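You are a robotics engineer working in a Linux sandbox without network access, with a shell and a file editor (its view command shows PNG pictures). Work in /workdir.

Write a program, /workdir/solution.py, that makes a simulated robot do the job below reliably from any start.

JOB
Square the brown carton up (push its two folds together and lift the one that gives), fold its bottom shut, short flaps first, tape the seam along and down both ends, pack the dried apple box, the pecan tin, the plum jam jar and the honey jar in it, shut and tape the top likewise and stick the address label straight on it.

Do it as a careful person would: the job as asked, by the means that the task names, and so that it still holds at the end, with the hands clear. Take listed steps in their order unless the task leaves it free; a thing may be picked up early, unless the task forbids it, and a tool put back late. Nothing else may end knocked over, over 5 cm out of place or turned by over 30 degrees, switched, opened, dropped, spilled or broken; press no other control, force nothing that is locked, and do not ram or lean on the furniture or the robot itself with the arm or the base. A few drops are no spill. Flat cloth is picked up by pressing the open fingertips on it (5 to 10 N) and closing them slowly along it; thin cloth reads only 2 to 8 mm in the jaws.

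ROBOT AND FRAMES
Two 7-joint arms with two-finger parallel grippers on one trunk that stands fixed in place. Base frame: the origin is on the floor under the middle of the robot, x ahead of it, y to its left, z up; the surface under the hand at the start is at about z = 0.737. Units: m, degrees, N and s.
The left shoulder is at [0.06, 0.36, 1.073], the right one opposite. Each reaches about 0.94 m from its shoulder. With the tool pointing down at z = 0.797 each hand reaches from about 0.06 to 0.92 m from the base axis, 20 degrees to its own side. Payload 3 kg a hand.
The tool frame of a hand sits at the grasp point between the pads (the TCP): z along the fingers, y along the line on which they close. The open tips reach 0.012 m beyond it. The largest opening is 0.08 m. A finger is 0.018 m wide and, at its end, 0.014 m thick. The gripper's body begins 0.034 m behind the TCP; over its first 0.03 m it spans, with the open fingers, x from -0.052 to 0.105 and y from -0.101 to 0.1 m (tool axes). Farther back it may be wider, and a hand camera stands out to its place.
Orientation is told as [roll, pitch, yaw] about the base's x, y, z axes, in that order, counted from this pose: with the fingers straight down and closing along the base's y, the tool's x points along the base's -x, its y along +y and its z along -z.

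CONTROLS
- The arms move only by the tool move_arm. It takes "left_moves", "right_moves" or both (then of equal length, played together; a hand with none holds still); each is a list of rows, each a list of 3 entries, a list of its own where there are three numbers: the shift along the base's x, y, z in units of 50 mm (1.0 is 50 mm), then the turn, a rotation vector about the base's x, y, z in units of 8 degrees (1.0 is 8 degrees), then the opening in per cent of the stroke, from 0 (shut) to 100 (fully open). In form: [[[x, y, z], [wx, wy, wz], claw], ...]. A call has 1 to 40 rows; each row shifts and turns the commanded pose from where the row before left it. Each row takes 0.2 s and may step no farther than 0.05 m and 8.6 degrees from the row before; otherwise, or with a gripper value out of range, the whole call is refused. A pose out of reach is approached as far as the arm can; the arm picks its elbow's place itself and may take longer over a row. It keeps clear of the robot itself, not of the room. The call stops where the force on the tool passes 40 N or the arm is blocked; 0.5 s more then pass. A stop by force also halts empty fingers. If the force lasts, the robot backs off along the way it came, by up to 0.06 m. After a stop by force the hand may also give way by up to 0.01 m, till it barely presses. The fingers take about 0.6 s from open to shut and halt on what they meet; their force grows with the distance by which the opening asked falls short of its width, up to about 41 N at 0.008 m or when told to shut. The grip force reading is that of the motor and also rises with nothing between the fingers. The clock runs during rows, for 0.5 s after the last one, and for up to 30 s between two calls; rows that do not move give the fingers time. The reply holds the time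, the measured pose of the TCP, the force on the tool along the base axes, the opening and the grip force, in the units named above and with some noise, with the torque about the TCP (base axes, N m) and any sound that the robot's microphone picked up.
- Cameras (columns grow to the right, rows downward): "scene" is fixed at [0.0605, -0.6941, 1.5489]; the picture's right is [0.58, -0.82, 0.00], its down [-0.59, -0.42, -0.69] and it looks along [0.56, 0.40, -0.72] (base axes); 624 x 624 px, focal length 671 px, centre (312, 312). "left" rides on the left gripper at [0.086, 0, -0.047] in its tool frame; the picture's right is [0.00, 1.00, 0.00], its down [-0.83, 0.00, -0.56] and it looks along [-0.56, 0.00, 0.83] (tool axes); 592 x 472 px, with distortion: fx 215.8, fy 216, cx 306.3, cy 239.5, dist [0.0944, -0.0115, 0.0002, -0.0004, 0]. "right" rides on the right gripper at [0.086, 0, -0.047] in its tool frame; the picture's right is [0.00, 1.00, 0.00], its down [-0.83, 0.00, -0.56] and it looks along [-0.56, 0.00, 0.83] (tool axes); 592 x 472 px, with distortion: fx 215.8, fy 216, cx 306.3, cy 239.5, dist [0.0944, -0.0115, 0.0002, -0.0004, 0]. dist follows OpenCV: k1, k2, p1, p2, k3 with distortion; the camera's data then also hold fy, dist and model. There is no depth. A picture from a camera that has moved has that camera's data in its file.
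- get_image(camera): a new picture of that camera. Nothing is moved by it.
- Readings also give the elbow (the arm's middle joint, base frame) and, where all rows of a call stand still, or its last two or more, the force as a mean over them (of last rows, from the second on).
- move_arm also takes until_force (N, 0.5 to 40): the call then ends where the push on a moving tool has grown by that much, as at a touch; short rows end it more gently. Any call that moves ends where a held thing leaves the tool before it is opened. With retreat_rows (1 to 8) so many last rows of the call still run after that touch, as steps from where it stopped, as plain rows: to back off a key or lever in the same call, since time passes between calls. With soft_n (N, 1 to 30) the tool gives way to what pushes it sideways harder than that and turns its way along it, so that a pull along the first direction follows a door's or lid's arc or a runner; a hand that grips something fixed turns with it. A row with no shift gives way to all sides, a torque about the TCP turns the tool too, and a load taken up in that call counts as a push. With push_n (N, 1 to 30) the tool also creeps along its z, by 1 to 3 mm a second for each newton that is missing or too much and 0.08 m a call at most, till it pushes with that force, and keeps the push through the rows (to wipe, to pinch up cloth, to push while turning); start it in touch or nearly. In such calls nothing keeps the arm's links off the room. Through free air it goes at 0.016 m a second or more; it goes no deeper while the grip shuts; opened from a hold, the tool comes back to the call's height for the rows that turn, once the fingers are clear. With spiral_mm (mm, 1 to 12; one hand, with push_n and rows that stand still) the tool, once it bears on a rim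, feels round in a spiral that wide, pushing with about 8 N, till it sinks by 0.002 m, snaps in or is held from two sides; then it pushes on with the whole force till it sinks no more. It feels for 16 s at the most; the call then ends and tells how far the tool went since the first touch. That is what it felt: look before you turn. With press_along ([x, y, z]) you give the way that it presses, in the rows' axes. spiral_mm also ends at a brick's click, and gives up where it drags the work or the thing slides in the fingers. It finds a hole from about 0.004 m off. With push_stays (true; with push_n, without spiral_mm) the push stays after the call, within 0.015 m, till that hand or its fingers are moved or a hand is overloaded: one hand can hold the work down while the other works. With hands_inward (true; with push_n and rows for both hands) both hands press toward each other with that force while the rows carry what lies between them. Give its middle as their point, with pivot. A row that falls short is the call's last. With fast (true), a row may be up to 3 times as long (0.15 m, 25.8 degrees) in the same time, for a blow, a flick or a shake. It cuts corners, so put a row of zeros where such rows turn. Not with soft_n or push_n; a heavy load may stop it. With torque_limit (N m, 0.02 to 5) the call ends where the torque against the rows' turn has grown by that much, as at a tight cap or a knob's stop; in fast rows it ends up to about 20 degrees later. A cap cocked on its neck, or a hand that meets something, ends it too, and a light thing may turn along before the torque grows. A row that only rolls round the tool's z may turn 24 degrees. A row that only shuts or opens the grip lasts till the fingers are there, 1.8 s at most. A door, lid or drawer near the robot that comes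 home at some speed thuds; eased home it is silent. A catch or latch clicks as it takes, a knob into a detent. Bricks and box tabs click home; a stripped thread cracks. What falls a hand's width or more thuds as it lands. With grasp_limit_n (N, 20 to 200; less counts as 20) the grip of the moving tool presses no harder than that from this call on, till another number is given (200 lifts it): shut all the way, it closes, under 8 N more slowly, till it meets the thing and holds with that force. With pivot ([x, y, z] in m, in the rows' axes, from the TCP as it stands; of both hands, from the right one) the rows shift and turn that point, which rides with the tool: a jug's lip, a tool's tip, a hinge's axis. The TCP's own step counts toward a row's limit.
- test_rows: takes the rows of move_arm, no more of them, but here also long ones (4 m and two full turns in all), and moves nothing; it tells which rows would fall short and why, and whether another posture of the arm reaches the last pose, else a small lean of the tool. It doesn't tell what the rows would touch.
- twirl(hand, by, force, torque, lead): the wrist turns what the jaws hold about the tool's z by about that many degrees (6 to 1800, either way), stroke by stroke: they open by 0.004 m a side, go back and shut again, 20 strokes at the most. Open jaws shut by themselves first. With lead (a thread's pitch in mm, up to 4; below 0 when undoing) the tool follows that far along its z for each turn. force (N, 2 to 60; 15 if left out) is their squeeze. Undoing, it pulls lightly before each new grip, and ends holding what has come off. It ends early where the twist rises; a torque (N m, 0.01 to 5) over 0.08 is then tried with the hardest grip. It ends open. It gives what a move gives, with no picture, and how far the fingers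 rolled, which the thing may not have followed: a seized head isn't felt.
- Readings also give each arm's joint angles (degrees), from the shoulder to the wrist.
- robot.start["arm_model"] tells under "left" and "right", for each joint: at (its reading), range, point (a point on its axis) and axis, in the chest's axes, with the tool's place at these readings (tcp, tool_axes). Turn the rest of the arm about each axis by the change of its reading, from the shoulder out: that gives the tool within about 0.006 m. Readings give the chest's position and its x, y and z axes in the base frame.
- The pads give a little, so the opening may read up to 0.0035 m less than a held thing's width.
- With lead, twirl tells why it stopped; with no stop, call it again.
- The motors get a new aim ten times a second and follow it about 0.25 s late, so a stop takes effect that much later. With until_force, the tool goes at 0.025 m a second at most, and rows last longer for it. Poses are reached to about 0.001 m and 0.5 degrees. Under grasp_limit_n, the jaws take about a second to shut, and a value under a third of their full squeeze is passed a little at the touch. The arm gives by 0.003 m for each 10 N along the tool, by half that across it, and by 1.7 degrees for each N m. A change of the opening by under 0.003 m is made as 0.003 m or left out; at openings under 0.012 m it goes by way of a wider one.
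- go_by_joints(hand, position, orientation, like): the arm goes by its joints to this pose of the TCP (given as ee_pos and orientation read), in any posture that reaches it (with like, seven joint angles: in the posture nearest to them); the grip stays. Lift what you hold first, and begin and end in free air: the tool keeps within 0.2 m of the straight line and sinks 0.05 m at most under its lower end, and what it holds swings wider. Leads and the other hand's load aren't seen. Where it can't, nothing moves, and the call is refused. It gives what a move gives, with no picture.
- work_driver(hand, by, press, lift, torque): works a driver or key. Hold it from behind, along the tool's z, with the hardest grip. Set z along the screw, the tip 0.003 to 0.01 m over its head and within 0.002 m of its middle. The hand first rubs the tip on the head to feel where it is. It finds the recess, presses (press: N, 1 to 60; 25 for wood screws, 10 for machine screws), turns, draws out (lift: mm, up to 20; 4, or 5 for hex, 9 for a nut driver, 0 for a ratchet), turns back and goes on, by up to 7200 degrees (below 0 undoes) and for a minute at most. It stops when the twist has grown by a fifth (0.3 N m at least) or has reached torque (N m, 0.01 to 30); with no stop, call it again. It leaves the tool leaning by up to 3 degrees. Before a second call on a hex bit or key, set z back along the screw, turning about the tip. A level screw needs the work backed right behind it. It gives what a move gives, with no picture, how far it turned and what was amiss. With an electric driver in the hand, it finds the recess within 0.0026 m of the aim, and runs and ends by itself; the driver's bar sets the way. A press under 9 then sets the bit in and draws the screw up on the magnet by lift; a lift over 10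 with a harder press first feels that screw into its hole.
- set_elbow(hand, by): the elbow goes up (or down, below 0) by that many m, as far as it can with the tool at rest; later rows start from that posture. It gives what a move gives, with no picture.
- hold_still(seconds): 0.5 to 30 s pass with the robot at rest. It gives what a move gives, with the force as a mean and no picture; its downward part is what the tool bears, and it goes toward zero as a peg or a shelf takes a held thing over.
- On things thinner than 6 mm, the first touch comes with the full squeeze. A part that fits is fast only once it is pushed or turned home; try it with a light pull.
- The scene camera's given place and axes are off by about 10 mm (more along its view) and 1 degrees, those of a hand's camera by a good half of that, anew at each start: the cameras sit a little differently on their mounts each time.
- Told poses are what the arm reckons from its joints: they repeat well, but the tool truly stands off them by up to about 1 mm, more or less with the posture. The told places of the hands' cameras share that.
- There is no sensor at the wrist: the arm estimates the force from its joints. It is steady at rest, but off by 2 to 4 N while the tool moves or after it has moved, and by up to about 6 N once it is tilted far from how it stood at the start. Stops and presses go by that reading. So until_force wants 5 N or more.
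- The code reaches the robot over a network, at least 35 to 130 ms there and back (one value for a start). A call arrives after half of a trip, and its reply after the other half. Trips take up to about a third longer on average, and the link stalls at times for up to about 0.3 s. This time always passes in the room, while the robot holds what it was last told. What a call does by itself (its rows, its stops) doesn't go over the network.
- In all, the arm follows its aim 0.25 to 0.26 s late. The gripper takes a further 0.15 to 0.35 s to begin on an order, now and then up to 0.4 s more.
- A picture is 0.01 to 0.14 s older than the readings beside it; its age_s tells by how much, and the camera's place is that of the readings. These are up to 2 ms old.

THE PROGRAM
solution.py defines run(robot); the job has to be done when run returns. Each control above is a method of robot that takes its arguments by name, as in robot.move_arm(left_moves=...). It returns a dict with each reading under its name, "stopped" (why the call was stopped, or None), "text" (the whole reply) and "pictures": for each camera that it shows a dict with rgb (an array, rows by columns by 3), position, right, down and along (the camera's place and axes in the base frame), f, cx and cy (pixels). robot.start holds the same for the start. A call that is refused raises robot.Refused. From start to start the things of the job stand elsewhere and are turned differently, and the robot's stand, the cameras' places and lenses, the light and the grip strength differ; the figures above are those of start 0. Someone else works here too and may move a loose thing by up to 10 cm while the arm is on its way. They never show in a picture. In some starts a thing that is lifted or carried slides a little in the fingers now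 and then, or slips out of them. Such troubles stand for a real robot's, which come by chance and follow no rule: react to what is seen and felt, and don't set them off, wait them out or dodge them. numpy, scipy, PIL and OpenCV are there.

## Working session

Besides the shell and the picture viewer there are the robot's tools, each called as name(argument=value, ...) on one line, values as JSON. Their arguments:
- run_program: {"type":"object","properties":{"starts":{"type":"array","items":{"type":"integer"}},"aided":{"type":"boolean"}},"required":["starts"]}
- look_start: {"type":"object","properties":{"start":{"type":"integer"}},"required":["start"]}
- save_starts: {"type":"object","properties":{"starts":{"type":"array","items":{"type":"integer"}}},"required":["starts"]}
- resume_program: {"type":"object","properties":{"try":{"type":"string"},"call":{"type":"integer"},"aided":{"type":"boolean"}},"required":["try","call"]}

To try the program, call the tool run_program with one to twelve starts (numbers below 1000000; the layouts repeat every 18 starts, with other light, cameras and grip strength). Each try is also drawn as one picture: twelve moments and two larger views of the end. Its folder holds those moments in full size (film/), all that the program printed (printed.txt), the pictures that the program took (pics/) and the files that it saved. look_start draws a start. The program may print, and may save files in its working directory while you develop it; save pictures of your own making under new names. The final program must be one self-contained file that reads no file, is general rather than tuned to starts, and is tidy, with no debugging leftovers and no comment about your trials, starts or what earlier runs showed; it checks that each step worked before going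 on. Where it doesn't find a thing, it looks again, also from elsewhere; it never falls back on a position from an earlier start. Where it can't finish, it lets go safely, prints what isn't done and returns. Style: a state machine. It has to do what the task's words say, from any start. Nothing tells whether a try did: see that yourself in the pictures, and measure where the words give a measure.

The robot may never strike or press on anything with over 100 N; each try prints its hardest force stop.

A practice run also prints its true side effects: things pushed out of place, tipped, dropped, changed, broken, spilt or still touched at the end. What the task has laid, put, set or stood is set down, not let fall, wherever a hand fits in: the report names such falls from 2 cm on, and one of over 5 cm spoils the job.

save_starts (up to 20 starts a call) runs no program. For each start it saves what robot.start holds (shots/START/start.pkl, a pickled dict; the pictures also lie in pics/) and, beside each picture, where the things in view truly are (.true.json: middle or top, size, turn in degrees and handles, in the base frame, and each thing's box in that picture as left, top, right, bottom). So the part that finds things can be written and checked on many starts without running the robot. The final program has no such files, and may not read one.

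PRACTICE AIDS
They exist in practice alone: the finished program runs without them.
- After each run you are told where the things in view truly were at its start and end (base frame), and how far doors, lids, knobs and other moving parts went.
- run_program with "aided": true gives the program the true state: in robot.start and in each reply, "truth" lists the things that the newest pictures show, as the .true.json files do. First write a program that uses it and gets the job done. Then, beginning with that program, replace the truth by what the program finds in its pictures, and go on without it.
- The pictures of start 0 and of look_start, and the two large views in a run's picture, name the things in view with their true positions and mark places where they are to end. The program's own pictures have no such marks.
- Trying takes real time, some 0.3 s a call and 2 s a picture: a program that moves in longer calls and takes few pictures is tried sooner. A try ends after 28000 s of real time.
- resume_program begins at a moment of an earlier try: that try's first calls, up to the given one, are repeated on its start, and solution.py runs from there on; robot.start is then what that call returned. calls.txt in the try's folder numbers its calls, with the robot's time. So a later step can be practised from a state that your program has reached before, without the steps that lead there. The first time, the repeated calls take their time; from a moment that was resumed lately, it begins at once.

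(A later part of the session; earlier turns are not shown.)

run_program(starts=[1107,1108,1109,1110,1111,1112,1113,1114], aided=true)

```text
start 1107: the program ran to its end; ended at 1159 s after 538 calls; force stops 0; side effects: none; picture: runs/084_start1107/film.png
truly, at the start (base frame, m): brown carton middle [0.593, -0.285, 0.744], turned -94.0 degrees; dried apple box middle [0.54, 0.137, 0.759], turned -176.0 degrees; brown carton inside top [0.548, -0.282, 0.831], turned -94.0 degrees; pecan tin middle [0.601, 0.01, 0.757], turned 22.0 degrees; plum jam jar middle [0.474, -0.06, 0.771], turned -155.0 degrees; honey jar middle [0.611, -0.112, 0.771], turned -3.0 degrees; address label middle [0.721, 0.023, 0.817], turned -77.0 degrees; brown carton back bottom flap middle [0.487, -0.448, 0.754], turned to 0.0 degrees (shut 90.0, open 0.0); brown carton back wall middle [0.581, -0.455, 0.754], turned to 178.0 degrees (shut 90.0, open 0.0); brown carton front bottom flap middle [0.499, -0.279, 0.744], turned to 0.0 degrees (shut 90.0, open 0.0); brown carton left bottom flap middle [0.505, -0.244, 0.751], turned to 0.0 degrees (shut 90.0, open 0.0); brown carton back top flap middle [0.674, -0.461, 0.754], turned to 0.0 degrees (shut 90.0, open 0.0); brown carton left wall middle [0.595, -0.25, 0.751], turned to 2.0 degrees (shut 90.0, open 0.0); label feeder middle [0.746, 0.028, 0.78], turned -77.0 degrees; red tape gun middle [0.528, -0.686, 0.771], turned 8.0 degrees; brown carton front top flap middle [0.686, -0.292, 0.744], turned to 0.0 degrees (shut 90.0, open 0.0)
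truly, at the end (base frame, m): brown carton middle [0.568, -0.29, 0.795], turned -169.0 degrees; dried apple box middle [0.461, -0.244, 0.767], turned 103.0 degrees; brown carton inside top [0.551, -0.205, 0.75], turned -169.0 degrees; pecan tin middle [0.644, -0.212, 0.765], turned 102.0 degrees; plum jam jar middle [0.547, -0.165, 0.771], turned 11.0 degrees; honey jar middle [0.549, -0.239, 0.771], turned 11.0 degrees; address label middle [0.721, 0.023, 0.817], turned -77.0 degrees; brown carton front top flap middle [0.574, -0.323, 0.873], turned to -49.7 degrees (shut 90.0, open 0.0); brown carton back top flap middle [0.529, -0.121, 0.888], turned to -0.3 degrees (shut 90.0, open 0.0); brown carton right top flap middle [0.429, -0.228, 0.885], turned to -0.0 degrees (shut 90.0, open 0.0); brown carton left top flap middle [0.668, -0.183, 0.885], turned to 0.0 degrees (shut 90.0, open 0.0); brown carton back wall middle [0.529, -0.121, 0.795], turned to 92.2 degrees (shut 90.0, open 0.0); brown carton right wall middle [0.429, -0.228, 0.795], turned to 87.8 degrees (shut 90.0, open 0.0); brown carton left wall middle [0.668, -0.183, 0.795], turned to 87.8 degrees (shut 90.0, open 0.0); brown carton front bottom flap middle [0.56, -0.248, 0.744], turned to 90.2 degrees (shut 90.0, open 0.0); brown carton back bottom flap middle [0.537, -0.163, 0.744], turned to 90.2 degrees (shut 90.0, open 0.0)
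truly, parts that move: brown carton back bottom flap turns from 90 (shut) to 0 (open) degrees: 0 at the start, 0 to 90.3 on the way, 90.2 at the end; brown carton back wall turns from 90 (shut) to 0 (open) degrees: 178 at the start, 45 to 178 on the way, 92.2 at the end; brown carton front bottom flap turns from 90 (shut) to 0 (open) degrees: 0 at the start, -0.1 to 90.3 on the way, 90.2 at the end; brown carton left bottom flap turns from 90 (shut) to 0 (open) degrees: 0 at the start, 0 to 146.3 on the way, 89.9 at the end; brown carton back top flap turns from 90 (shut) to 0 (open) degrees: 0 at the start, -5.3 to 1.1 on the way, -0.3 at the end; brown carton left wall turns from 90 (shut) to 0 (open) degrees: 2 at the start, 2 to 135 on the way, 87.8 at the end; brown carton front top flap turns from 90 (shut) to 0 (open) degrees: 0 at the start, -86.3 to 2 on the way, -49.7 at the end; brown carton left top flap turns from 90 (shut) to 0 (open) degrees: 0 at the start, 0 to 0 on the way, 0 at the end
Trying to make room for the carton: there is no room to move the honey jar
Trying to make room for the carton: stopped in row 5 (left hand): the held thing left the tool; the commanded pose is now the measured one
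Trying to pack the goods: the dried apple box is nowhere to be seen
Trying to pack the goods: the dried apple box is nowhere to be seen

start 1108: the program ran to its end; ended at 125 s after 73 calls; force stops 0; side effects: none; picture: runs/084_start1108/film.png
truly, at the start (base frame, m): brown carton middle [0.584, -0.123, 0.741], turned -82.0 degrees; dried apple box middle [0.407, 0.28, 0.756], turned 69.0 degrees; brown carton inside top [0.54, -0.13, 0.828], turned -82.0 degrees; pecan tin middle [0.498, 0.174, 0.754], turned 19.0 degrees; plum jam jar middle [0.558, 0.079, 0.768], turned -99.0 degrees; honey jar middle [0.379, 0.094, 0.768], turned -7.0 degrees; address label middle [0.611, 0.208, 0.815], turned -98.0 degrees; brown carton left wall middle [0.579, -0.088, 0.748], turned to 2.0 degrees (shut 90.0, open 0.0); brown carton left bottom flap middle [0.49, -0.102, 0.748], turned to 0.0 degrees (shut 90.0, open 0.0); brown carton front bottom flap middle [0.491, -0.137, 0.741], turned to 0.0 degrees (shut 90.0, open 0.0); brown carton left top flap middle [0.668, -0.075, 0.748], turned to 0.0 degrees (shut 90.0, open 0.0); brown carton front top flap middle [0.677, -0.109, 0.741], turned to 0.0 degrees (shut 90.0, open 0.0); brown carton back wall middle [0.609, -0.291, 0.751], turned to 178.0 degrees (shut 90.0, open 0.0); brown carton back bottom flap middle [0.516, -0.305, 0.751], turned to 0.0 degrees (shut 90.0, open 0.0); brown carton back top flap middle [0.702, -0.278, 0.751], turned to 0.0 degrees (shut 90.0, open 0.0); brown carton right wall middle [0.614, -0.326, 0.744], turned to 2.0 degrees (shut 90.0, open 0.0)
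truly, at the end (base frame, m): brown carton middle [0.584, -0.123, 0.741], turned -82.0 degrees; dried apple box middle [0.407, 0.28, 0.756], turned 69.0 degrees; pecan tin middle [0.498, 0.174, 0.754], turned 19.0 degrees; plum jam jar middle [0.558, 0.079, 0.768], turned -99.0 degrees; honey jar middle [0.436, 0.05, 0.765], turned 97.0 degrees; address label middle [0.611, 0.208, 0.815], turned -98.0 degrees; label feeder middle [0.637, 0.205, 0.777], turned -98.0 degrees; strainer hopper middle [0.572, 0.61, 0.775], turned -85.0 degrees
truly, parts that move: brown carton left wall turns from 90 (shut) to 0 (open) degrees: 2 at the start, 2 to 2 on the way, 2 at the end; brown carton left bottom flap turns from 90 (shut) to 0 (open) degrees: 0 at the start, 0 to 0 on the way, 0 at the end; brown carton front bottom flap turns from 90 (shut) to 0 (open) degrees: 0 at the start, 0 to 0 on the way, 0 at the end; brown carton left top flap turns from 90 (shut) to 0 (open) degrees: 0 at the start, 0 to 0 on the way, 0 at the end; brown carton front top flap turns from 90 (shut) to 0 (open) degrees: 0 at the start, 0 to 0 on the way, 0 at the end; brown carton back wall turns from 90 (shut) to 0 (open) degrees: 178 at the start, 178 to 178 on the way, 178 at the end; brown carton back bottom flap turns from 90 (shut) to 0 (open) degrees: 0 at the start, 0 to 0 on the way, 0 at the end; brown carton back top flap turns from 90 (shut) to 0 (open) degrees: 0 at the start, 0 to 0 on the way, 0 at the end
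Backing off: the left hand did not get where it was sent
Trying to find the things: the left hand did not get where it was sent
Backing off: the left hand did not get where it was sent
Trying to find the things: the left hand did not get where it was sent
Backing off: the left hand did not get where it was sent
Trying to find the things: the left hand did not get where it was sent
Backing off: the left hand did not get where it was sent
Trying to find the things: the left hand did not get where it was sent
Backing off: the left hand did not get where it was sent
Trying to find the things: the left hand did not get where it was sent
Backing off: the left hand did not get where it was sent
Backing off: the left hand did not get where it was sent
Not done: find the things; make room for the carton; square the carton up; stand it bottom up; fold the bottom's short flaps; turn it for taping; fold the bottom's long flaps; tape the bottom; turn it upright; open it for packing; pack the goods; see that they are all in; fold the top's short flaps; fold the top's long flaps; tape the top; lay the label on; press the label down

start 1109: the program ran to its end; ended at 930 s after 449 calls; force stops 0; side effects: none; picture: runs/084_start1109/film.png
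truly, at the start (base frame, m): brown carton middle [0.65, -0.242, 0.746], turned -114.0 degrees; dried apple box middle [0.519, 0.06, 0.761], turned -152.0 degrees; brown carton inside top [0.61, -0.223, 0.832], turned -114.0 degrees; pecan tin middle [0.591, 0.177, 0.759], turned 160.0 degrees; plum jam jar middle [0.589, -0.051, 0.772], turned 137.0 degrees; honey jar middle [0.479, 0.164, 0.772], turned 37.0 degrees; address label middle [0.762, -0.024, 0.819], turned -83.0 degrees; brown carton back bottom flap middle [0.495, -0.358, 0.755], turned to 0.0 degrees (shut 90.0, open 0.0); brown carton front bottom flap middle [0.565, -0.203, 0.746], turned to 0.0 degrees (shut 90.0, open 0.0); brown carton back wall middle [0.58, -0.396, 0.755], turned to 178.0 degrees (shut 90.0, open 0.0); brown carton left bottom flap middle [0.583, -0.173, 0.752], turned to 0.0 degrees (shut 90.0, open 0.0); brown carton right bottom flap middle [0.484, -0.391, 0.749], turned to -0.0 degrees (shut 90.0, open 0.0); brown carton left wall middle [0.665, -0.21, 0.752], turned to 2.0 degrees (shut 90.0, open 0.0); brown carton right wall middle [0.565, -0.429, 0.749], turned to 2.0 degrees (shut 90.0, open 0.0); brown carton back top flap middle [0.665, -0.435, 0.755], turned to 0.0 degrees (shut 90.0, open 0.0); brown carton front top flap middle [0.736, -0.281, 0.746], turned to 0.0 degrees (shut 90.0, open 0.0)
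truly, at the end (base frame, m): brown carton middle [0.592, -0.322, 0.796], turned -176.0 degrees; dried apple box middle [0.492, -0.266, 0.768], turned 96.0 degrees; brown carton inside top [0.585, -0.235, 0.752], turned -176.0 degrees; pecan tin middle [0.676, -0.248, 0.766], turned 96.0 degrees; plum jam jar middle [0.579, -0.197, 0.773], turned -174.0 degrees; honey jar middle [0.589, -0.272, 0.773], turned -175.0 degrees; address label middle [0.762, -0.024, 0.819], turned -83.0 degrees; brown carton front top flap middle [0.594, -0.355, 0.875], turned to -49.2 degrees (shut 90.0, open 0.0); brown carton back top flap middle [0.572, -0.149, 0.89], turned to 0.0 degrees (shut 90.0, open 0.0); brown carton right top flap middle [0.46, -0.245, 0.886], turned to -0.0 degrees (shut 90.0, open 0.0); brown carton left top flap middle [0.704, -0.226, 0.886], turned to -0.6 degrees (shut 90.0, open 0.0); brown carton back wall middle [0.572, -0.149, 0.796], turned to 92.2 degrees (shut 90.0, open 0.0); brown carton left wall middle [0.703, -0.226, 0.796], turned to 87.8 degrees (shut 90.0, open 0.0); brown carton right wall middle [0.46, -0.245, 0.796], turned to 87.8 degrees (shut 90.0, open 0.0); brown carton front bottom flap middle [0.589, -0.279, 0.746], turned to 90.2 degrees (shut 90.0, open 0.0); brown carton back bottom flap middle [0.575, -0.192, 0.746], turned to 90.2 degrees (shut 90.0, open 0.0)
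truly, parts that move: brown carton back bottom flap turns from 90 (shut) to 0 (open) degrees: 0 at the start, 0 to 90.3 on the way, 90.2 at the end; brown carton front bottom flap turns from 90 (shut) to 0 (open) degrees: 0 at the start, 0 to 90.3 on the way, 90.2 at the end; brown carton back wall turns from 90 (shut) to 0 (open) degrees: 178 at the start, 45 to 178 on the way, 92.2 at the end; brown carton left bottom flap turns from 90 (shut) to 0 (open) degrees: 0 at the start, 0 to 147.3 on the way, 89.9 at the end; brown carton right bottom flap turns from 90 (shut) to 0 (open) degrees: -0 at the start, -0 to 144.6 on the way, 89.9 at the end; brown carton left wall turns from 90 (shut) to 0 (open) degrees: 2 at the start, 2 to 135 on the way, 87.8 at the end; brown carton right wall turns from 90 (shut) to 0 (open) degrees: 2 at the start, 2 to 135 on the way, 87.8 at the end; brown carton back top flap turns from 90 (shut) to 0 (open) degrees: 0 at the start, -5.6 to 1.1 on the way, 0 at the end

start 1110: the program ran to its end; ended at 935 s after 448 calls; force stops 1, the hardest at 40 N; side effects: none; picture: runs/084_start1110/film.png
truly, at the start (base frame, m): brown carton middle [0.66, -0.108, 0.738], turned -106.0 degrees; dried apple box middle [0.57, 0.244, 0.753], turned -69.0 degrees; brown carton inside top [0.617, -0.095, 0.825], turned -106.0 degrees; pecan tin middle [0.696, 0.29, 0.751], turned 52.0 degrees; plum jam jar middle [0.684, 0.108, 0.765], turned -157.0 degrees; honey jar middle [0.526, 0.099, 0.765], turned -76.0 degrees; address label middle [0.852, 0.122, 0.811], turned -62.0 degrees; brown carton back bottom flap middle [0.523, -0.245, 0.748], turned to 0.0 degrees (shut 90.0, open 0.0); brown carton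 right bottom flap middle [0.517, -0.28, 0.741], turned to -0.0 degrees (shut 90.0, open 0.0); brown carton front bottom flap middle [0.569, -0.082, 0.738], turned to 0.0 degrees (shut 90.0, open 0.0); brown carton back wall middle [0.613, -0.271, 0.748], turned to 178.0 degrees (shut 90.0, open 0.0); brown carton left bottom flap middle [0.583, -0.049, 0.745], turned to 0.0 degrees (shut 90.0, open 0.0); brown carton right wall middle [0.603, -0.305, 0.741], turned to 2.0 degrees (shut 90.0, open 0.0); brown carton left wall middle [0.669, -0.074, 0.745], turned to 2.0 degrees (shut 90.0, open 0.0); brown carton back top flap middle [0.703, -0.297, 0.748], turned to 0.0 degrees (shut 90.0, open 0.0); brown carton right top flap middle [0.69, -0.329, 0.741], turned to -0.0 degrees (shut 90.0, open 0.0)
truly, at the end (base frame, m): brown carton middle [0.605, -0.294, 0.788], turned 177.0 degrees; dried apple box middle [0.514, -0.227, 0.76], turned 88.0 degrees; brown carton inside top [0.61, -0.207, 0.744], turned 177.0 degrees; pecan tin middle [0.699, -0.234, 0.758], turned -91.0 degrees; plum jam jar middle [0.611, -0.161, 0.765], turned 177.0 degrees; honey jar middle [0.607, -0.239, 0.765], turned 178.0 degrees; address label middle [0.852, 0.122, 0.811], turned -62.0 degrees; brown carton front top flap middle [0.604, -0.326, 0.867], turned to -49.5 degrees (shut 90.0, open 0.0); brown carton back top flap middle [0.608, -0.12, 0.882], turned to -0.3 degrees (shut 90.0, open 0.0); brown carton left top flap middle [0.729, -0.213, 0.878], turned to -1.3 degrees (shut 90.0, open 0.0); brown carton right top flap middle [0.485, -0.201, 0.878], turned to -0.2 degrees (shut 90.0, open 0.0); brown carton back wall middle [0.608, -0.12, 0.788], turned to 92.3 degrees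 (shut 90.0, open 0.0); brown carton left wall middle [0.728, -0.213, 0.788], turned to 87.7 degrees (shut 90.0, open 0.0); brown carton right wall middle [0.485, -0.2, 0.788], turned to 87.7 degrees (shut 90.0, open 0.0); brown carton front bottom flap middle [0.608, -0.25, 0.738], turned to 90.2 degrees (shut 90.0, open 0.0); brown carton left bottom flap middle [0.685, -0.212, 0.742], turned to 89.9 degrees (shut 90.0, open 0.0)
truly, parts that move: brown carton back bottom flap turns from 90 (shut) to 0 (open) degrees: 0 at the start, 0 to 90.3 on the way, 90.2 at the end; brown carton right bottom flap turns from 90 (shut) to 0 (open) degrees: -0 at the start, -0 to 146.1 on the way, 89.9 at the end; brown carton front bottom flap turns from 90 (shut) to 0 (open) degrees: 0 at the start, -0.1 to 90.3 on the way, 90.2 at the end; brown carton back wall turns from 90 (shut) to 0 (open) degrees: 178 at the start, 45 to 178 on the way, 92.3 at the end; brown carton left bottom flap turns from 90 (shut) to 0 (open) degrees: 0 at the start, 0 to 145.7 on the way, 89.9 at the end; brown carton right wall turns from 90 (shut) to 0 (open) degrees: 2 at the start, 2 to 135 on the way, 87.7 at the end; brown carton left wall turns from 90 (shut) to 0 (open) degrees: 2 at the start, 2 to 135 on the way, 87.7 at the end; brown carton back top flap turns from 90 (shut) to 0 (open) degrees: 0 at the start, -5.7 to 0.7 on the way, -0.3 at the end
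Trying to square the carton up: stopped in row 4 (right hand): the force on the tool passed its limit at 40 N (the readings are from after the stop); the commanded pose is now the measured one

start 1111: the program ran to its end; ended at 1296 s after 624 calls; force stops 0; side effects: none; picture: runs/084_start1111/film.png
truly, at the start (base frame, m): brown carton middle [0.572, -0.183, 0.746], turned -86.0 degrees; dried apple box middle [0.519, 0.202, 0.761], turned 134.0 degrees; brown carton inside top [0.528, -0.186, 0.833], turned -86.0 degrees; pecan tin middle [0.635, 0.152, 0.759], turned 81.0 degrees; plum jam jar middle [0.611, 0.031, 0.773], turned 94.0 degrees; honey jar middle [0.524, 0.056, 0.773], turned -103.0 degrees; address label middle [0.77, 0.13, 0.82], turned -104.0 degrees; brown carton left bottom flap middle [0.48, -0.154, 0.753], turned to 0.0 degrees (shut 90.0, open 0.0); brown carton left wall middle [0.57, -0.148, 0.753], turned to 2.0 degrees (shut 90.0, open 0.0); brown carton front bottom flap middle [0.479, -0.189, 0.746], turned to 0.0 degrees (shut 90.0, open 0.0); brown carton back wall middle [0.584, -0.352, 0.756], turned to 178.0 degrees (shut 90.0, open 0.0); brown carton back bottom flap middle [0.491, -0.359, 0.756], turned to 0.0 degrees (shut 90.0, open 0.0); brown carton left top flap middle [0.66, -0.141, 0.753], turned to 0.0 degrees (shut 90.0, open 0.0); brown carton front top flap middle [0.666, -0.176, 0.746], turned to 0.0 degrees (shut 90.0, open 0.0); brown carton back top flap middle [0.678, -0.345, 0.756], turned to 0.0 degrees (shut 90.0, open 0.0); label feeder middle [0.795, 0.123, 0.782], turned -104.0 degrees
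truly, at the end (base frame, m): brown carton middle [0.579, -0.336, 0.797], turned -177.0 degrees; dried apple box middle [0.482, -0.277, 0.769], turned -87.0 degrees; brown carton inside top [0.575, -0.249, 0.752], turned -177.0 degrees; pecan tin middle [0.667, -0.267, 0.767], turned -85.0 degrees; plum jam jar middle [0.575, -0.203, 0.774], turned 3.0 degrees; honey jar middle [0.806, -0.22, 0.77], turned -12.0 degrees; address label middle [0.77, 0.13, 0.82], turned -104.0 degrees; brown carton back top flap middle [0.565, -0.162, 0.891], turned to 0.1 degrees (shut 90.0, open 0.0); brown carton front top flap middle [0.581, -0.368, 0.876], turned to -49.1 degrees (shut 90.0, open 0.0); label feeder middle [0.795, 0.123, 0.782], turned -104.0 degrees; brown carton back wall middle [0.565, -0.162, 0.797], turned to 92.1 degrees (shut 90.0, open 0.0); red tape gun middle [0.663, -0.611, 0.773], turned -4.0 degrees; brown carton right top flap middle [0.45, -0.255, 0.887], turned to -0.3 degrees (shut 90.0, open 0.0)
truly, parts that move: brown carton left bottom flap turns from 90 (shut) to 0 (open) degrees: 0 at the start, 0 to 147.8 on the way, 89.9 at the end; brown carton left wall turns from 90 (shut) to 0 (open) degrees: 2 at the start, 2 to 135 on the way, 87.9 at the end; brown carton front bottom flap turns from 90 (shut) to 0 (open) degrees: 0 at the start, -0.3 to 90.3 on the way, 90.1 at the end; brown carton back wall turns from 90 (shut) to 0 (open) degrees: 178 at the start, 45 to 178 on the way, 92.1 at the end; brown carton back bottom flap turns from 90 (shut) to 0 (open) degrees: 0 at the start, 0 to 90.3 on the way, 90.2 at the end; brown carton left top flap turns from 90 (shut) to 0 (open) degrees: 0 at the start, -0.7 to 0 on the way, -0.7 at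 the end; brown carton front top flap turns from 90 (shut) to 0 (open) degrees: 0 at the start, -85.5 to 1.5 on the way, -49.1 at the end; brown carton back top flap turns from 90 (shut) to 0 (open) degrees: 0 at the start, -5.4 to 1.1 on the way, 0.1 at the end
Trying to pack the goods: the plum jam jar is nowhere to be seen
Trying to pack the goods: the plum jam jar is nowhere to be seen
Trying to pack the goods: the plum jam jar is nowhere to be seen
Trying to pack the goods: the plum jam jar is nowhere to be seen
Trying to pack the goods: the plum jam jar is nowhere to be seen
Trying to pack the goods: the plum jam jar is nowhere to be seen

start 1112: the program ran to its end; ended at 1161 s after 510 calls; force stops 0; side effects: none; picture: runs/084_start1112/film.png
truly, at the start (base frame, m): brown carton middle [0.48, -0.347, 0.746], turned -83.0 degrees; dried apple box middle [0.462, 0.089, 0.762], turned -113.0 degrees; brown carton inside top [0.436, -0.353, 0.833], turned -83.0 degrees; pecan tin middle [0.577, -0.002, 0.76], turned 118.0 degrees; plum jam jar middle [0.489, -0.14, 0.773], turned -73.0 degrees; honey jar middle [0.435, -0.057, 0.773], turned -179.0 degrees; address label middle [0.701, -0.041, 0.82], turned -99.0 degrees; brown carton back wall middle [0.5, -0.516, 0.756], turned to 178.0 degrees (shut 90.0, open 0.0); brown carton back bottom flap middle [0.407, -0.527, 0.756], turned to 0.0 degrees (shut 90.0, open 0.0); brown carton front bottom flap middle [0.387, -0.358, 0.746], turned to 0.0 degrees (shut 90.0, open 0.0); brown carton left wall middle [0.476, -0.312, 0.753], turned to 2.0 degrees (shut 90.0, open 0.0); brown carton right bottom flap middle [0.415, -0.562, 0.749], turned to -0.0 degrees (shut 90.0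, open 0.0); brown carton back top flap middle [0.594, -0.504, 0.756], turned to 0.0 degrees (shut 90.0, open 0.0); brown carton left bottom flap middle [0.386, -0.323, 0.753], turned to 0.0 degrees (shut 90.0, open 0.0); brown carton front top flap middle [0.573, -0.336, 0.746], turned to 0.0 degrees (shut 90.0, open 0.0); brown carton left top flap middle [0.565, -0.301, 0.753], turned to 0.0 degrees (shut 90.0, open 0.0)
truly, at the end (base frame, m): brown carton middle [0.513, -0.469, 0.797], turned -177.0 degrees; dried apple box middle [0.416, -0.417, 0.769], turned 94.0 degrees; brown carton inside top [0.509, -0.382, 0.752], turned -177.0 degrees; pecan tin middle [0.601, -0.401, 0.767], turned 95.0 degrees; plum jam jar middle [0.503, -0.339, 0.774], turned 3.0 degrees; honey jar middle [0.508, -0.418, 0.774], turned -177.0 degrees; address label middle [0.701, -0.041, 0.82], turned -99.0 degrees; brown carton front top flap middle [0.515, -0.502, 0.876], turned to -49.8 degrees (shut 90.0, open 0.0); brown carton back top flap middle [0.499, -0.295, 0.891], turned to -1.3 degrees (shut 90.0, open 0.0); brown carton right top flap middle [0.384, -0.388, 0.887], turned to -0.1 degrees (shut 90.0, open 0.0); brown carton left top flap middle [0.628, -0.377, 0.887], turned to -0.8 degrees (shut 90.0, open 0.0); brown carton back wall middle [0.499, -0.296, 0.797], turned to 92.2 degrees (shut 90.0, open 0.0); brown carton left wall middle [0.628, -0.377, 0.797], turned to 87.8 degrees (shut 90.0, open 0.0); brown carton right wall middle [0.384, -0.388, 0.797], turned to 87.8 degrees (shut 90.0, open 0.0); brown carton front bottom flap middle [0.511, -0.426, 0.747], turned to 90.1 degrees (shut 90.0, open 0.0); brown carton back bottom flap middle [0.501, -0.339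, 0.747], turned to 90.1 degrees (shut 90.0, open 0.0)
truly, parts that move: brown carton back wall turns from 90 (shut) to 0 (open) degrees: 178 at the start, 45 to 178 on the way, 92.2 at the end; brown carton back bottom flap turns from 90 (shut) to 0 (open) degrees: 0 at the start, 0 to 90.3 on the way, 90.1 at the end; brown carton front bottom flap turns from 90 (shut) to 0 (open) degrees: 0 at the start, -0.3 to 90.3 on the way, 90.1 at the end; brown carton left wall turns from 90 (shut) to 0 (open) degrees: 2 at the start, 2 to 135 on the way, 87.8 at the end; brown carton right bottom flap turns from 90 (shut) to 0 (open) degrees: -0 at the start, -0 to 146.3 on the way, 89.9 at the end; brown carton back top flap turns from 90 (shut) to 0 (open) degrees: 0 at the start, -5.7 to 1.1 on the way, -1.3 at the end; brown carton left bottom flap turns from 90 (shut) to 0 (open) degrees: 0 at the start, 0 to 147.2 on the way, 89.9 at the end; brown carton front top flap turns from 90 (shut) to 0 (open) degrees: 0 at the start, -86.5 to 1.2 on the way, -49.8 at the end
Trying to pack the goods: stopped in row 3 (right hand): the arm was blocked (forearm on something outside); the commanded pose is now the measured one
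Trying to pack the goods: stopped in row 3 (right hand): the arm was blocked (forearm on something outside); the commanded pose is now the measured one
Trying to pack the goods: stopped in row 3 (right hand): the held thing left the tool; the commanded pose is now the measured one
Trying to pack the goods: stopped in row 3 (right hand): the arm was blocked (forearm on something outside); the commanded pose is now the measured one

start 1113: the program ran to its end; ended at 1069 s after 499 calls; force stops 0; side effects: none; picture: runs/084_start1113/film.png
truly, at the start (base frame, m): brown carton middle [0.733, -0.28, 0.733], turned -114.0 degrees; dried apple box middle [0.571, 0.111, 0.748], turned -20.0 degrees; brown carton inside top [0.692, -0.261, 0.82], turned -114.0 degrees; pecan tin middle [0.714, 0.053, 0.746], turned -134.0 degrees; plum jam jar middle [0.881, -0.159, 0.76], turned -37.0 degrees; honey jar middle [0.576, -0.004, 0.76], turned -103.0 degrees; address label middle [0.837, 0.005, 0.807], turned -79.0 degrees; brown carton back bottom flap middle [0.577, -0.396, 0.743], turned to 0.0 degrees (shut 90.0, open 0.0); brown carton right bottom flap middle [0.566, -0.429, 0.736], turned to -0.0 degrees (shut 90.0, open 0.0); brown carton front bottom flap middle [0.647, -0.241, 0.733], turned to 0.0 degrees (shut 90.0, open 0.0); brown carton left bottom flap middle [0.665, -0.21, 0.74], turned to 0.0 degrees (shut 90.0, open 0.0); brown carton back wall middle [0.662, -0.434, 0.743], turned to 178.0 degrees (shut 90.0, open 0.0); brown carton right wall middle [0.648, -0.467, 0.736], turned to 2.0 degrees (shut 90.0, open 0.0); brown carton left wall middle [0.747, -0.248, 0.74], turned to 2.0 degrees (shut 90.0, open 0.0)
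truly, at the end (base frame, m): brown carton middle [0.654, -0.341, 0.784], turned -174.0 degrees; dried apple box middle [0.553, -0.288, 0.756], turned -83.0 degrees; brown carton inside top [0.645, -0.255, 0.739], turned -174.0 degrees; pecan tin middle [0.737, -0.268, 0.754], turned 97.0 degrees; plum jam jar middle [0.636, -0.213, 0.763], turned 3.0 degrees; honey jar middle [0.646, -0.285, 0.761], turned 7.0 degrees; address label middle [0.837, 0.005, 0.807], turned -79.0 degrees; brown carton front top flap middle [0.657, -0.374, 0.863], turned to -49.2 degrees (shut 90.0, open 0.0); brown carton back top flap middle [0.629, -0.169, 0.878], turned to -1.1 degrees (shut 90.0, open 0.0); brown carton right top flap middle [0.52, -0.268, 0.874], turned to -0.1 degrees (shut 90.0, open 0.0); brown carton left top flap middle [0.764, -0.242, 0.874], turned to -1.4 degrees (shut 90.0, open 0.0); brown carton back wall middle [0.629, -0.169, 0.784], turned to 92.3 degrees (shut 90.0, open 0.0); brown carton right wall middle [0.52, -0.268, 0.784], turned to 87.7 degrees (shut 90.0, open 0.0); brown carton left wall middle [0.763, -0.243, 0.784], turned to 87.7 degrees (shut 90.0, open 0.0); brown carton front bottom flap middle [0.649, -0.298, 0.733], turned to 90.1 degrees (shut 90.0, open 0.0); brown carton back bottom flap middle [0.634, -0.212, 0.733], turned to 90.1 degrees (shut 90.0, open 0.0)
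truly, parts that move: brown carton back bottom flap turns from 90 (shut) to 0 (open) degrees: 0 at the start, 0 to 90.3 on the way, 90.1 at the end; brown carton right bottom flap turns from 90 (shut) to 0 (open) degrees: -0 at the start, -0 to 145.6 on the way, 89.9 at the end; brown carton front bottom flap turns from 90 (shut) to 0 (open) degrees: 0 at the start, 0 to 90.3 on the way, 90.1 at the end; brown carton left bottom flap turns from 90 (shut) to 0 (open) degrees: 0 at the start, 0 to 146.6 on the way, 89.9 at the end; brown carton back wall turns from 90 (shut) to 0 (open) degrees: 178 at the start, 45 to 178 on the way, 92.3 at the end; brown carton right wall turns from 90 (shut) to 0 (open) degrees: 2 at the start, 2 to 135 on the way, 87.7 at the end; brown carton left wall turns from 90 (shut) to 0 (open) degrees: 2 at the start, 2 to 135 on the way, 87.7 at the end; brown carton back top flap turns from 90 (shut) to 0 (open) degrees: 0 at the start, -5.4 to 1.2 on the way, -1.1 at the end
Trying to pack the goods: stopped in row 2 (right hand): the arm was blocked (forearm on something outside); the commanded pose is now the measured one
Trying to pack the goods: stopped in row 3 (right hand): the arm was blocked (forearm on something outside); the commanded pose is now the measured one

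start 1114: the program ran to its end; ended at 905 s after 449 calls; force stops 0; side effects: none; picture: runs/084_start1114/film.png
truly, at the start (base frame, m): brown carton middle [0.607, -0.217, 0.738], turned -70.0 degrees; dried apple box middle [0.575, 0.148, 0.753], turned 30.0 degrees; brown carton inside top [0.565, -0.233, 0.824], turned -70.0 degrees; pecan tin middle [0.703, 0.102, 0.751], turned 88.0 degrees; plum jam jar middle [0.614, 0.01, 0.764], turned -107.0 degrees; honey jar middle [0.524, 0.019, 0.764], turned 70.0 degrees; address label middle [0.843, 0.006, 0.811], turned -93.0 degrees; brown carton back bottom flap middle [0.577, -0.409, 0.747], turned to 0.0 degrees (shut 90.0, open 0.0); brown carton back wall middle [0.665, -0.377, 0.747], turned to 178.0 degrees (shut 90.0, open 0.0); brown carton right bottom flap middle [0.593, -0.441, 0.741], turned to -0.0 degrees (shut 90.0, open 0.0); brown carton right wall middle [0.677, -0.41, 0.741], turned to 2.0 degrees (shut 90.0, open 0.0); brown carton front bottom flap middle [0.518, -0.25, 0.738], turned to 0.0 degrees (shut 90.0, open 0.0); brown carton left bottom flap middle [0.51, -0.215, 0.744], turned to 0.0 degrees (shut 90.0, open 0.0); brown carton back top flap middle [0.753, -0.344, 0.747], turned to 0.0 degrees (shut 90.0, open 0.0); brown carton left wall middle [0.594, -0.184, 0.744], turned to 2.0 degrees (shut 90.0, open 0.0); brown carton front top flap middle [0.695, -0.185, 0.738], turned to 0.0 degrees (shut 90.0, open 0.0)
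truly, at the end (base frame, m): brown carton middle [0.605, -0.255, 0.788], turned 178.0 degrees; dried apple box middle [0.513, -0.186, 0.76], turned -92.0 degrees; brown carton inside top [0.608, -0.168, 0.744], turned 178.0 degrees; pecan tin middle [0.698, -0.194, 0.758], turned -90.0 degrees; plum jam jar middle [0.608, -0.126, 0.764], turned 178.0 degrees; honey jar middle [0.604, -0.2, 0.764], turned -2.0 degrees; address label middle [0.843, 0.006, 0.811], turned -93.0 degrees; brown carton front top flap middle [0.604, -0.288, 0.867], turned to -49.5 degrees (shut 90.0, open 0.0); brown carton back top flap middle [0.605, -0.081, 0.882], turned to -0.1 degrees (shut 90.0, open 0.0); brown carton left top flap middle [0.728, -0.173, 0.878], turned to -1.3 degrees (shut 90.0, open 0.0); brown carton right top flap middle [0.483, -0.163, 0.878], turned to -0.1 degrees (shut 90.0, open 0.0); brown carton back wall middle [0.605, -0.081, 0.788], turned to 92.3 degrees (shut 90.0, open 0.0); brown carton left wall middle [0.727, -0.173, 0.788], turned to 87.7 degrees (shut 90.0, open 0.0); brown carton right wall middle [0.483, -0.163, 0.788], turned to 87.7 degrees (shut 90.0, open 0.0); brown carton front bottom flap middle [0.607, -0.212, 0.738], turned to 90.2 degrees (shut 90.0, open 0.0); brown carton back bottom flap middle [0.604, -0.124, 0.738], turned to 90.2 degrees (shut 90.0, open 0.0)
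truly, parts that move: brown carton back bottom flap turns from 90 (shut) to 0 (open) degrees: 0 at the start, 0 to 90.3 on the way, 90.2 at the end; brown carton back wall turns from 90 (shut) to 0 (open) degrees: 178 at the start, 45 to 178 on the way, 92.3 at the end; brown carton right bottom flap turns from 90 (shut) to 0 (open) degrees: -0 at the start, -0 to 145.4 on the way, 89.9 at the end; brown carton right wall turns from 90 (shut) to 0 (open) degrees: 2 at the start, 2 to 135 on the way, 87.7 at the end; brown carton front bottom flap turns from 90 (shut) to 0 (open) degrees: 0 at the start, 0 to 90.3 on the way, 90.2 at the end; brown carton left bottom flap turns from 90 (shut) to 0 (open) degrees: 0 at the start, 0 to 148.1 on the way, 89.9 at the end; brown carton back top flap turns from 90 (shut) to 0 (open) degrees: 0 at the start, -5.3 to 0.8 on the way, -0.1 at the end; brown carton left wall turns from 90 (shut) to 0 (open) degrees: 2 at the start, 2 to 135 on the way, 87.7 at the end
Backing off: the left hand did not get where it was sent
Trying to pack the goods: stopped in row 4 (right hand): the held thing left the tool; the commanded pose is now the measured one
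```

```bash
cd /workdir && f(){ grep -v "pic" runs/084_start$1/log.txt | sed -E 's/ (M[-0-9.,]+|[a-z]+f-?[0-9]+|c[-0-9,]+|y-?[0-9]+ t[0-9]+)\b//g' | cut -c1-${W:-150}; }; echo 1108; W=330 f 1108 | sed -n '/#3[0-9] /,$p' | head -24; echo 1111; f 1111 | grep -A10 "== check_packed" | sed -n '/check_packed/h; /plum/p' | head -6; echo 1112; f 1112 | grep -B7 -m1 TROUBLE; echo 1113;  f 1113 | grep -B7 -m1 TROUBLE
```

```text
1108
#31 >hover L 379,92,846 F1,0,0 w64 lw2  
#32 take L 378,93,786 F0,0,0 w64 lw2  
#33 take L 378,93,786 F-0,-0,0 w50 lw2  
#34 take L 378,93,815 F2,-1,-4 w50 lw2  
#35 >survey L 440,58,833 F3,2,2 w50 lw2  
#36 survey L 440,61,792 F1,0,2 w50 lw2  
#37 release L 440,60,792 F1,1,2 w80 lw2  
#38 survey L 406,57,864 F2,1,4 w80 lw2  
#39 >park L 384,336,1011 F0,0,0 w80 e187  !! left hand out of reach, approached as far as the arm can: row 19 (row 19: joint 5, 6 at its end (1 is at the shoulder); short by 0.02 m and 7.0 degrees) 
    joints -28,-23,26,147,-163,-33,101
#40 >park L 384,335,1013 F2,-0,1 w80 e106  !! left hand out of reach, approached as far as the arm can: row 1 (row 1: joint 5, 6 at its end (1 is at the shoulder); short by 0.034 m and 0.0 degrees) 
    joints -28,-23,27,147,-163,-33,101
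TIPFAIL the left hand did not get where it was sent
#41 back_off R 390,-640,1100 F-0,-0,-1 w32   
#42 >park L 384,338,1013 F2,-0,1 w80 e185  !! left hand out of reach, approached as far as the arm can: row 2 (row 2: joint 5, 6 at its end (1 is at the shoulder); short by 0.017 m and 6.0 degrees) 
    joints -28,-23,26,147,-163,-33,101
#43 >park L 384,338,1014 F2,0,0 w80 e105  !! left hand out of reach, approached as far as the arm can: row 1 (row 1: joint 5, 6 at its end (1 is at the shoulder); short by 0.034 m and 0.0 degrees) 
    joints -28,-23,26,147,-163,-33,101
#44 >park L 384,339,1014 F1,1,1 w80 e183  !! left hand out of reach, approached as far as the arm can: row 2 (row 2: joint 5, 6 at its end (1 is at the shoulder); short by 0.017 m and 6.0 degrees) 
    joints -28,-23,26,147,-162,-33,101
#45 >park L 384,340,1016 F1,2,0 w80 e103  !! left hand out of reach, approached as far as the arm can: row 1 (row 1: joint 5, 6 at its end (1 is at the shoulder); short by 0.034 m and 0.0 degrees) 
    joints -28,-24,25,147,-162,-33,101
#46 >park L 384,342,1016 F2,1,1 w80 e179  !! left hand out of reach, approached as far as the arm can: row 2 (row 2: joint 5, 6 at its end (1 is at the shoulder); short by 0.016 m and 6.0 degrees) 
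    joints -27,-23,24,147,-164,-33,102
1111
   see plum jam jar 0.675,0.268,73.332 trust 0.84 shape2 err -2,-0 0.0 tilt90
   see plum jam jar 0.676,0.262,252.642 trust 0.65 shape2 err -1,-6 0.0 tilt90
   see plum jam jar 0.570,-0.197,4.602 trust 0.37 shape1 err -5,6 0.0 tilt90
   see plum jam jar 0.477,-0.253,97.966 trust 0.35 shape2 err -98,-50 0.0 tilt90
   see plum jam jar 0.574,-0.201,64.017 trust 0.39 shape2 err -1,2 0.0 tilt90
   see plum jam jar 0.538,-0.591,0.100 trust 0.54 shape3 err -37,-388 0.0 tilt90
1112
#407 take R 578,120,776 F-0,-2,-1 w64   
#408 take R 578,120,776 F0,-2,-0 w50   
#409 take R 579,118,806 F0,1,-3 w50   
#410 >approach R 506,-417,1009 F1,-2,-2 w49 lw87  
#411 pack_jar R 505,-416,841 F1,0,-3 w49 lw87  
#412 lower_gently R 505,-416,791 F1,-1,-1 w49 lw87  
#413 pack_jar R 508,-414,788 F2,-0,-2 w49 e8 lw87 !! the right forearm leant on something, up to 42 N stopped in row 3 (right hand): the arm was block
TROUBLE pack stopped in row 3 (right hand): the arm was blocked (forearm on something outside); the commanded pose is now the measured one
1113
#439 take R 630,127,763 F-2,-0,0 w64 lw87  
#440 take R 629,127,763 F-0,0,0 w50 lw87  
#441 take R 629,124,793 F-1,-1,-2 w50 lw87  
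#442 >approach R 642,-290,997 F2,-1,-2 w50 lw87  
#443 pack_jar R 643,-291,828 F-1,-0,-1 w50 lw87  
#444 lower_gently R 642,-291,777 F-1,-0,-2 w50 lw87  
#445 pack_jar R 646,-287,775 F0,-1,-2 w50 e9 lw87 !! the right forearm leant on something, up to 41 N stopped in row 2 (right hand): the arm was block
TROUBLE pack stopped in row 2 (right hand): the arm was blocked (forearm on something outside); the commanded pose is now the measured one
```

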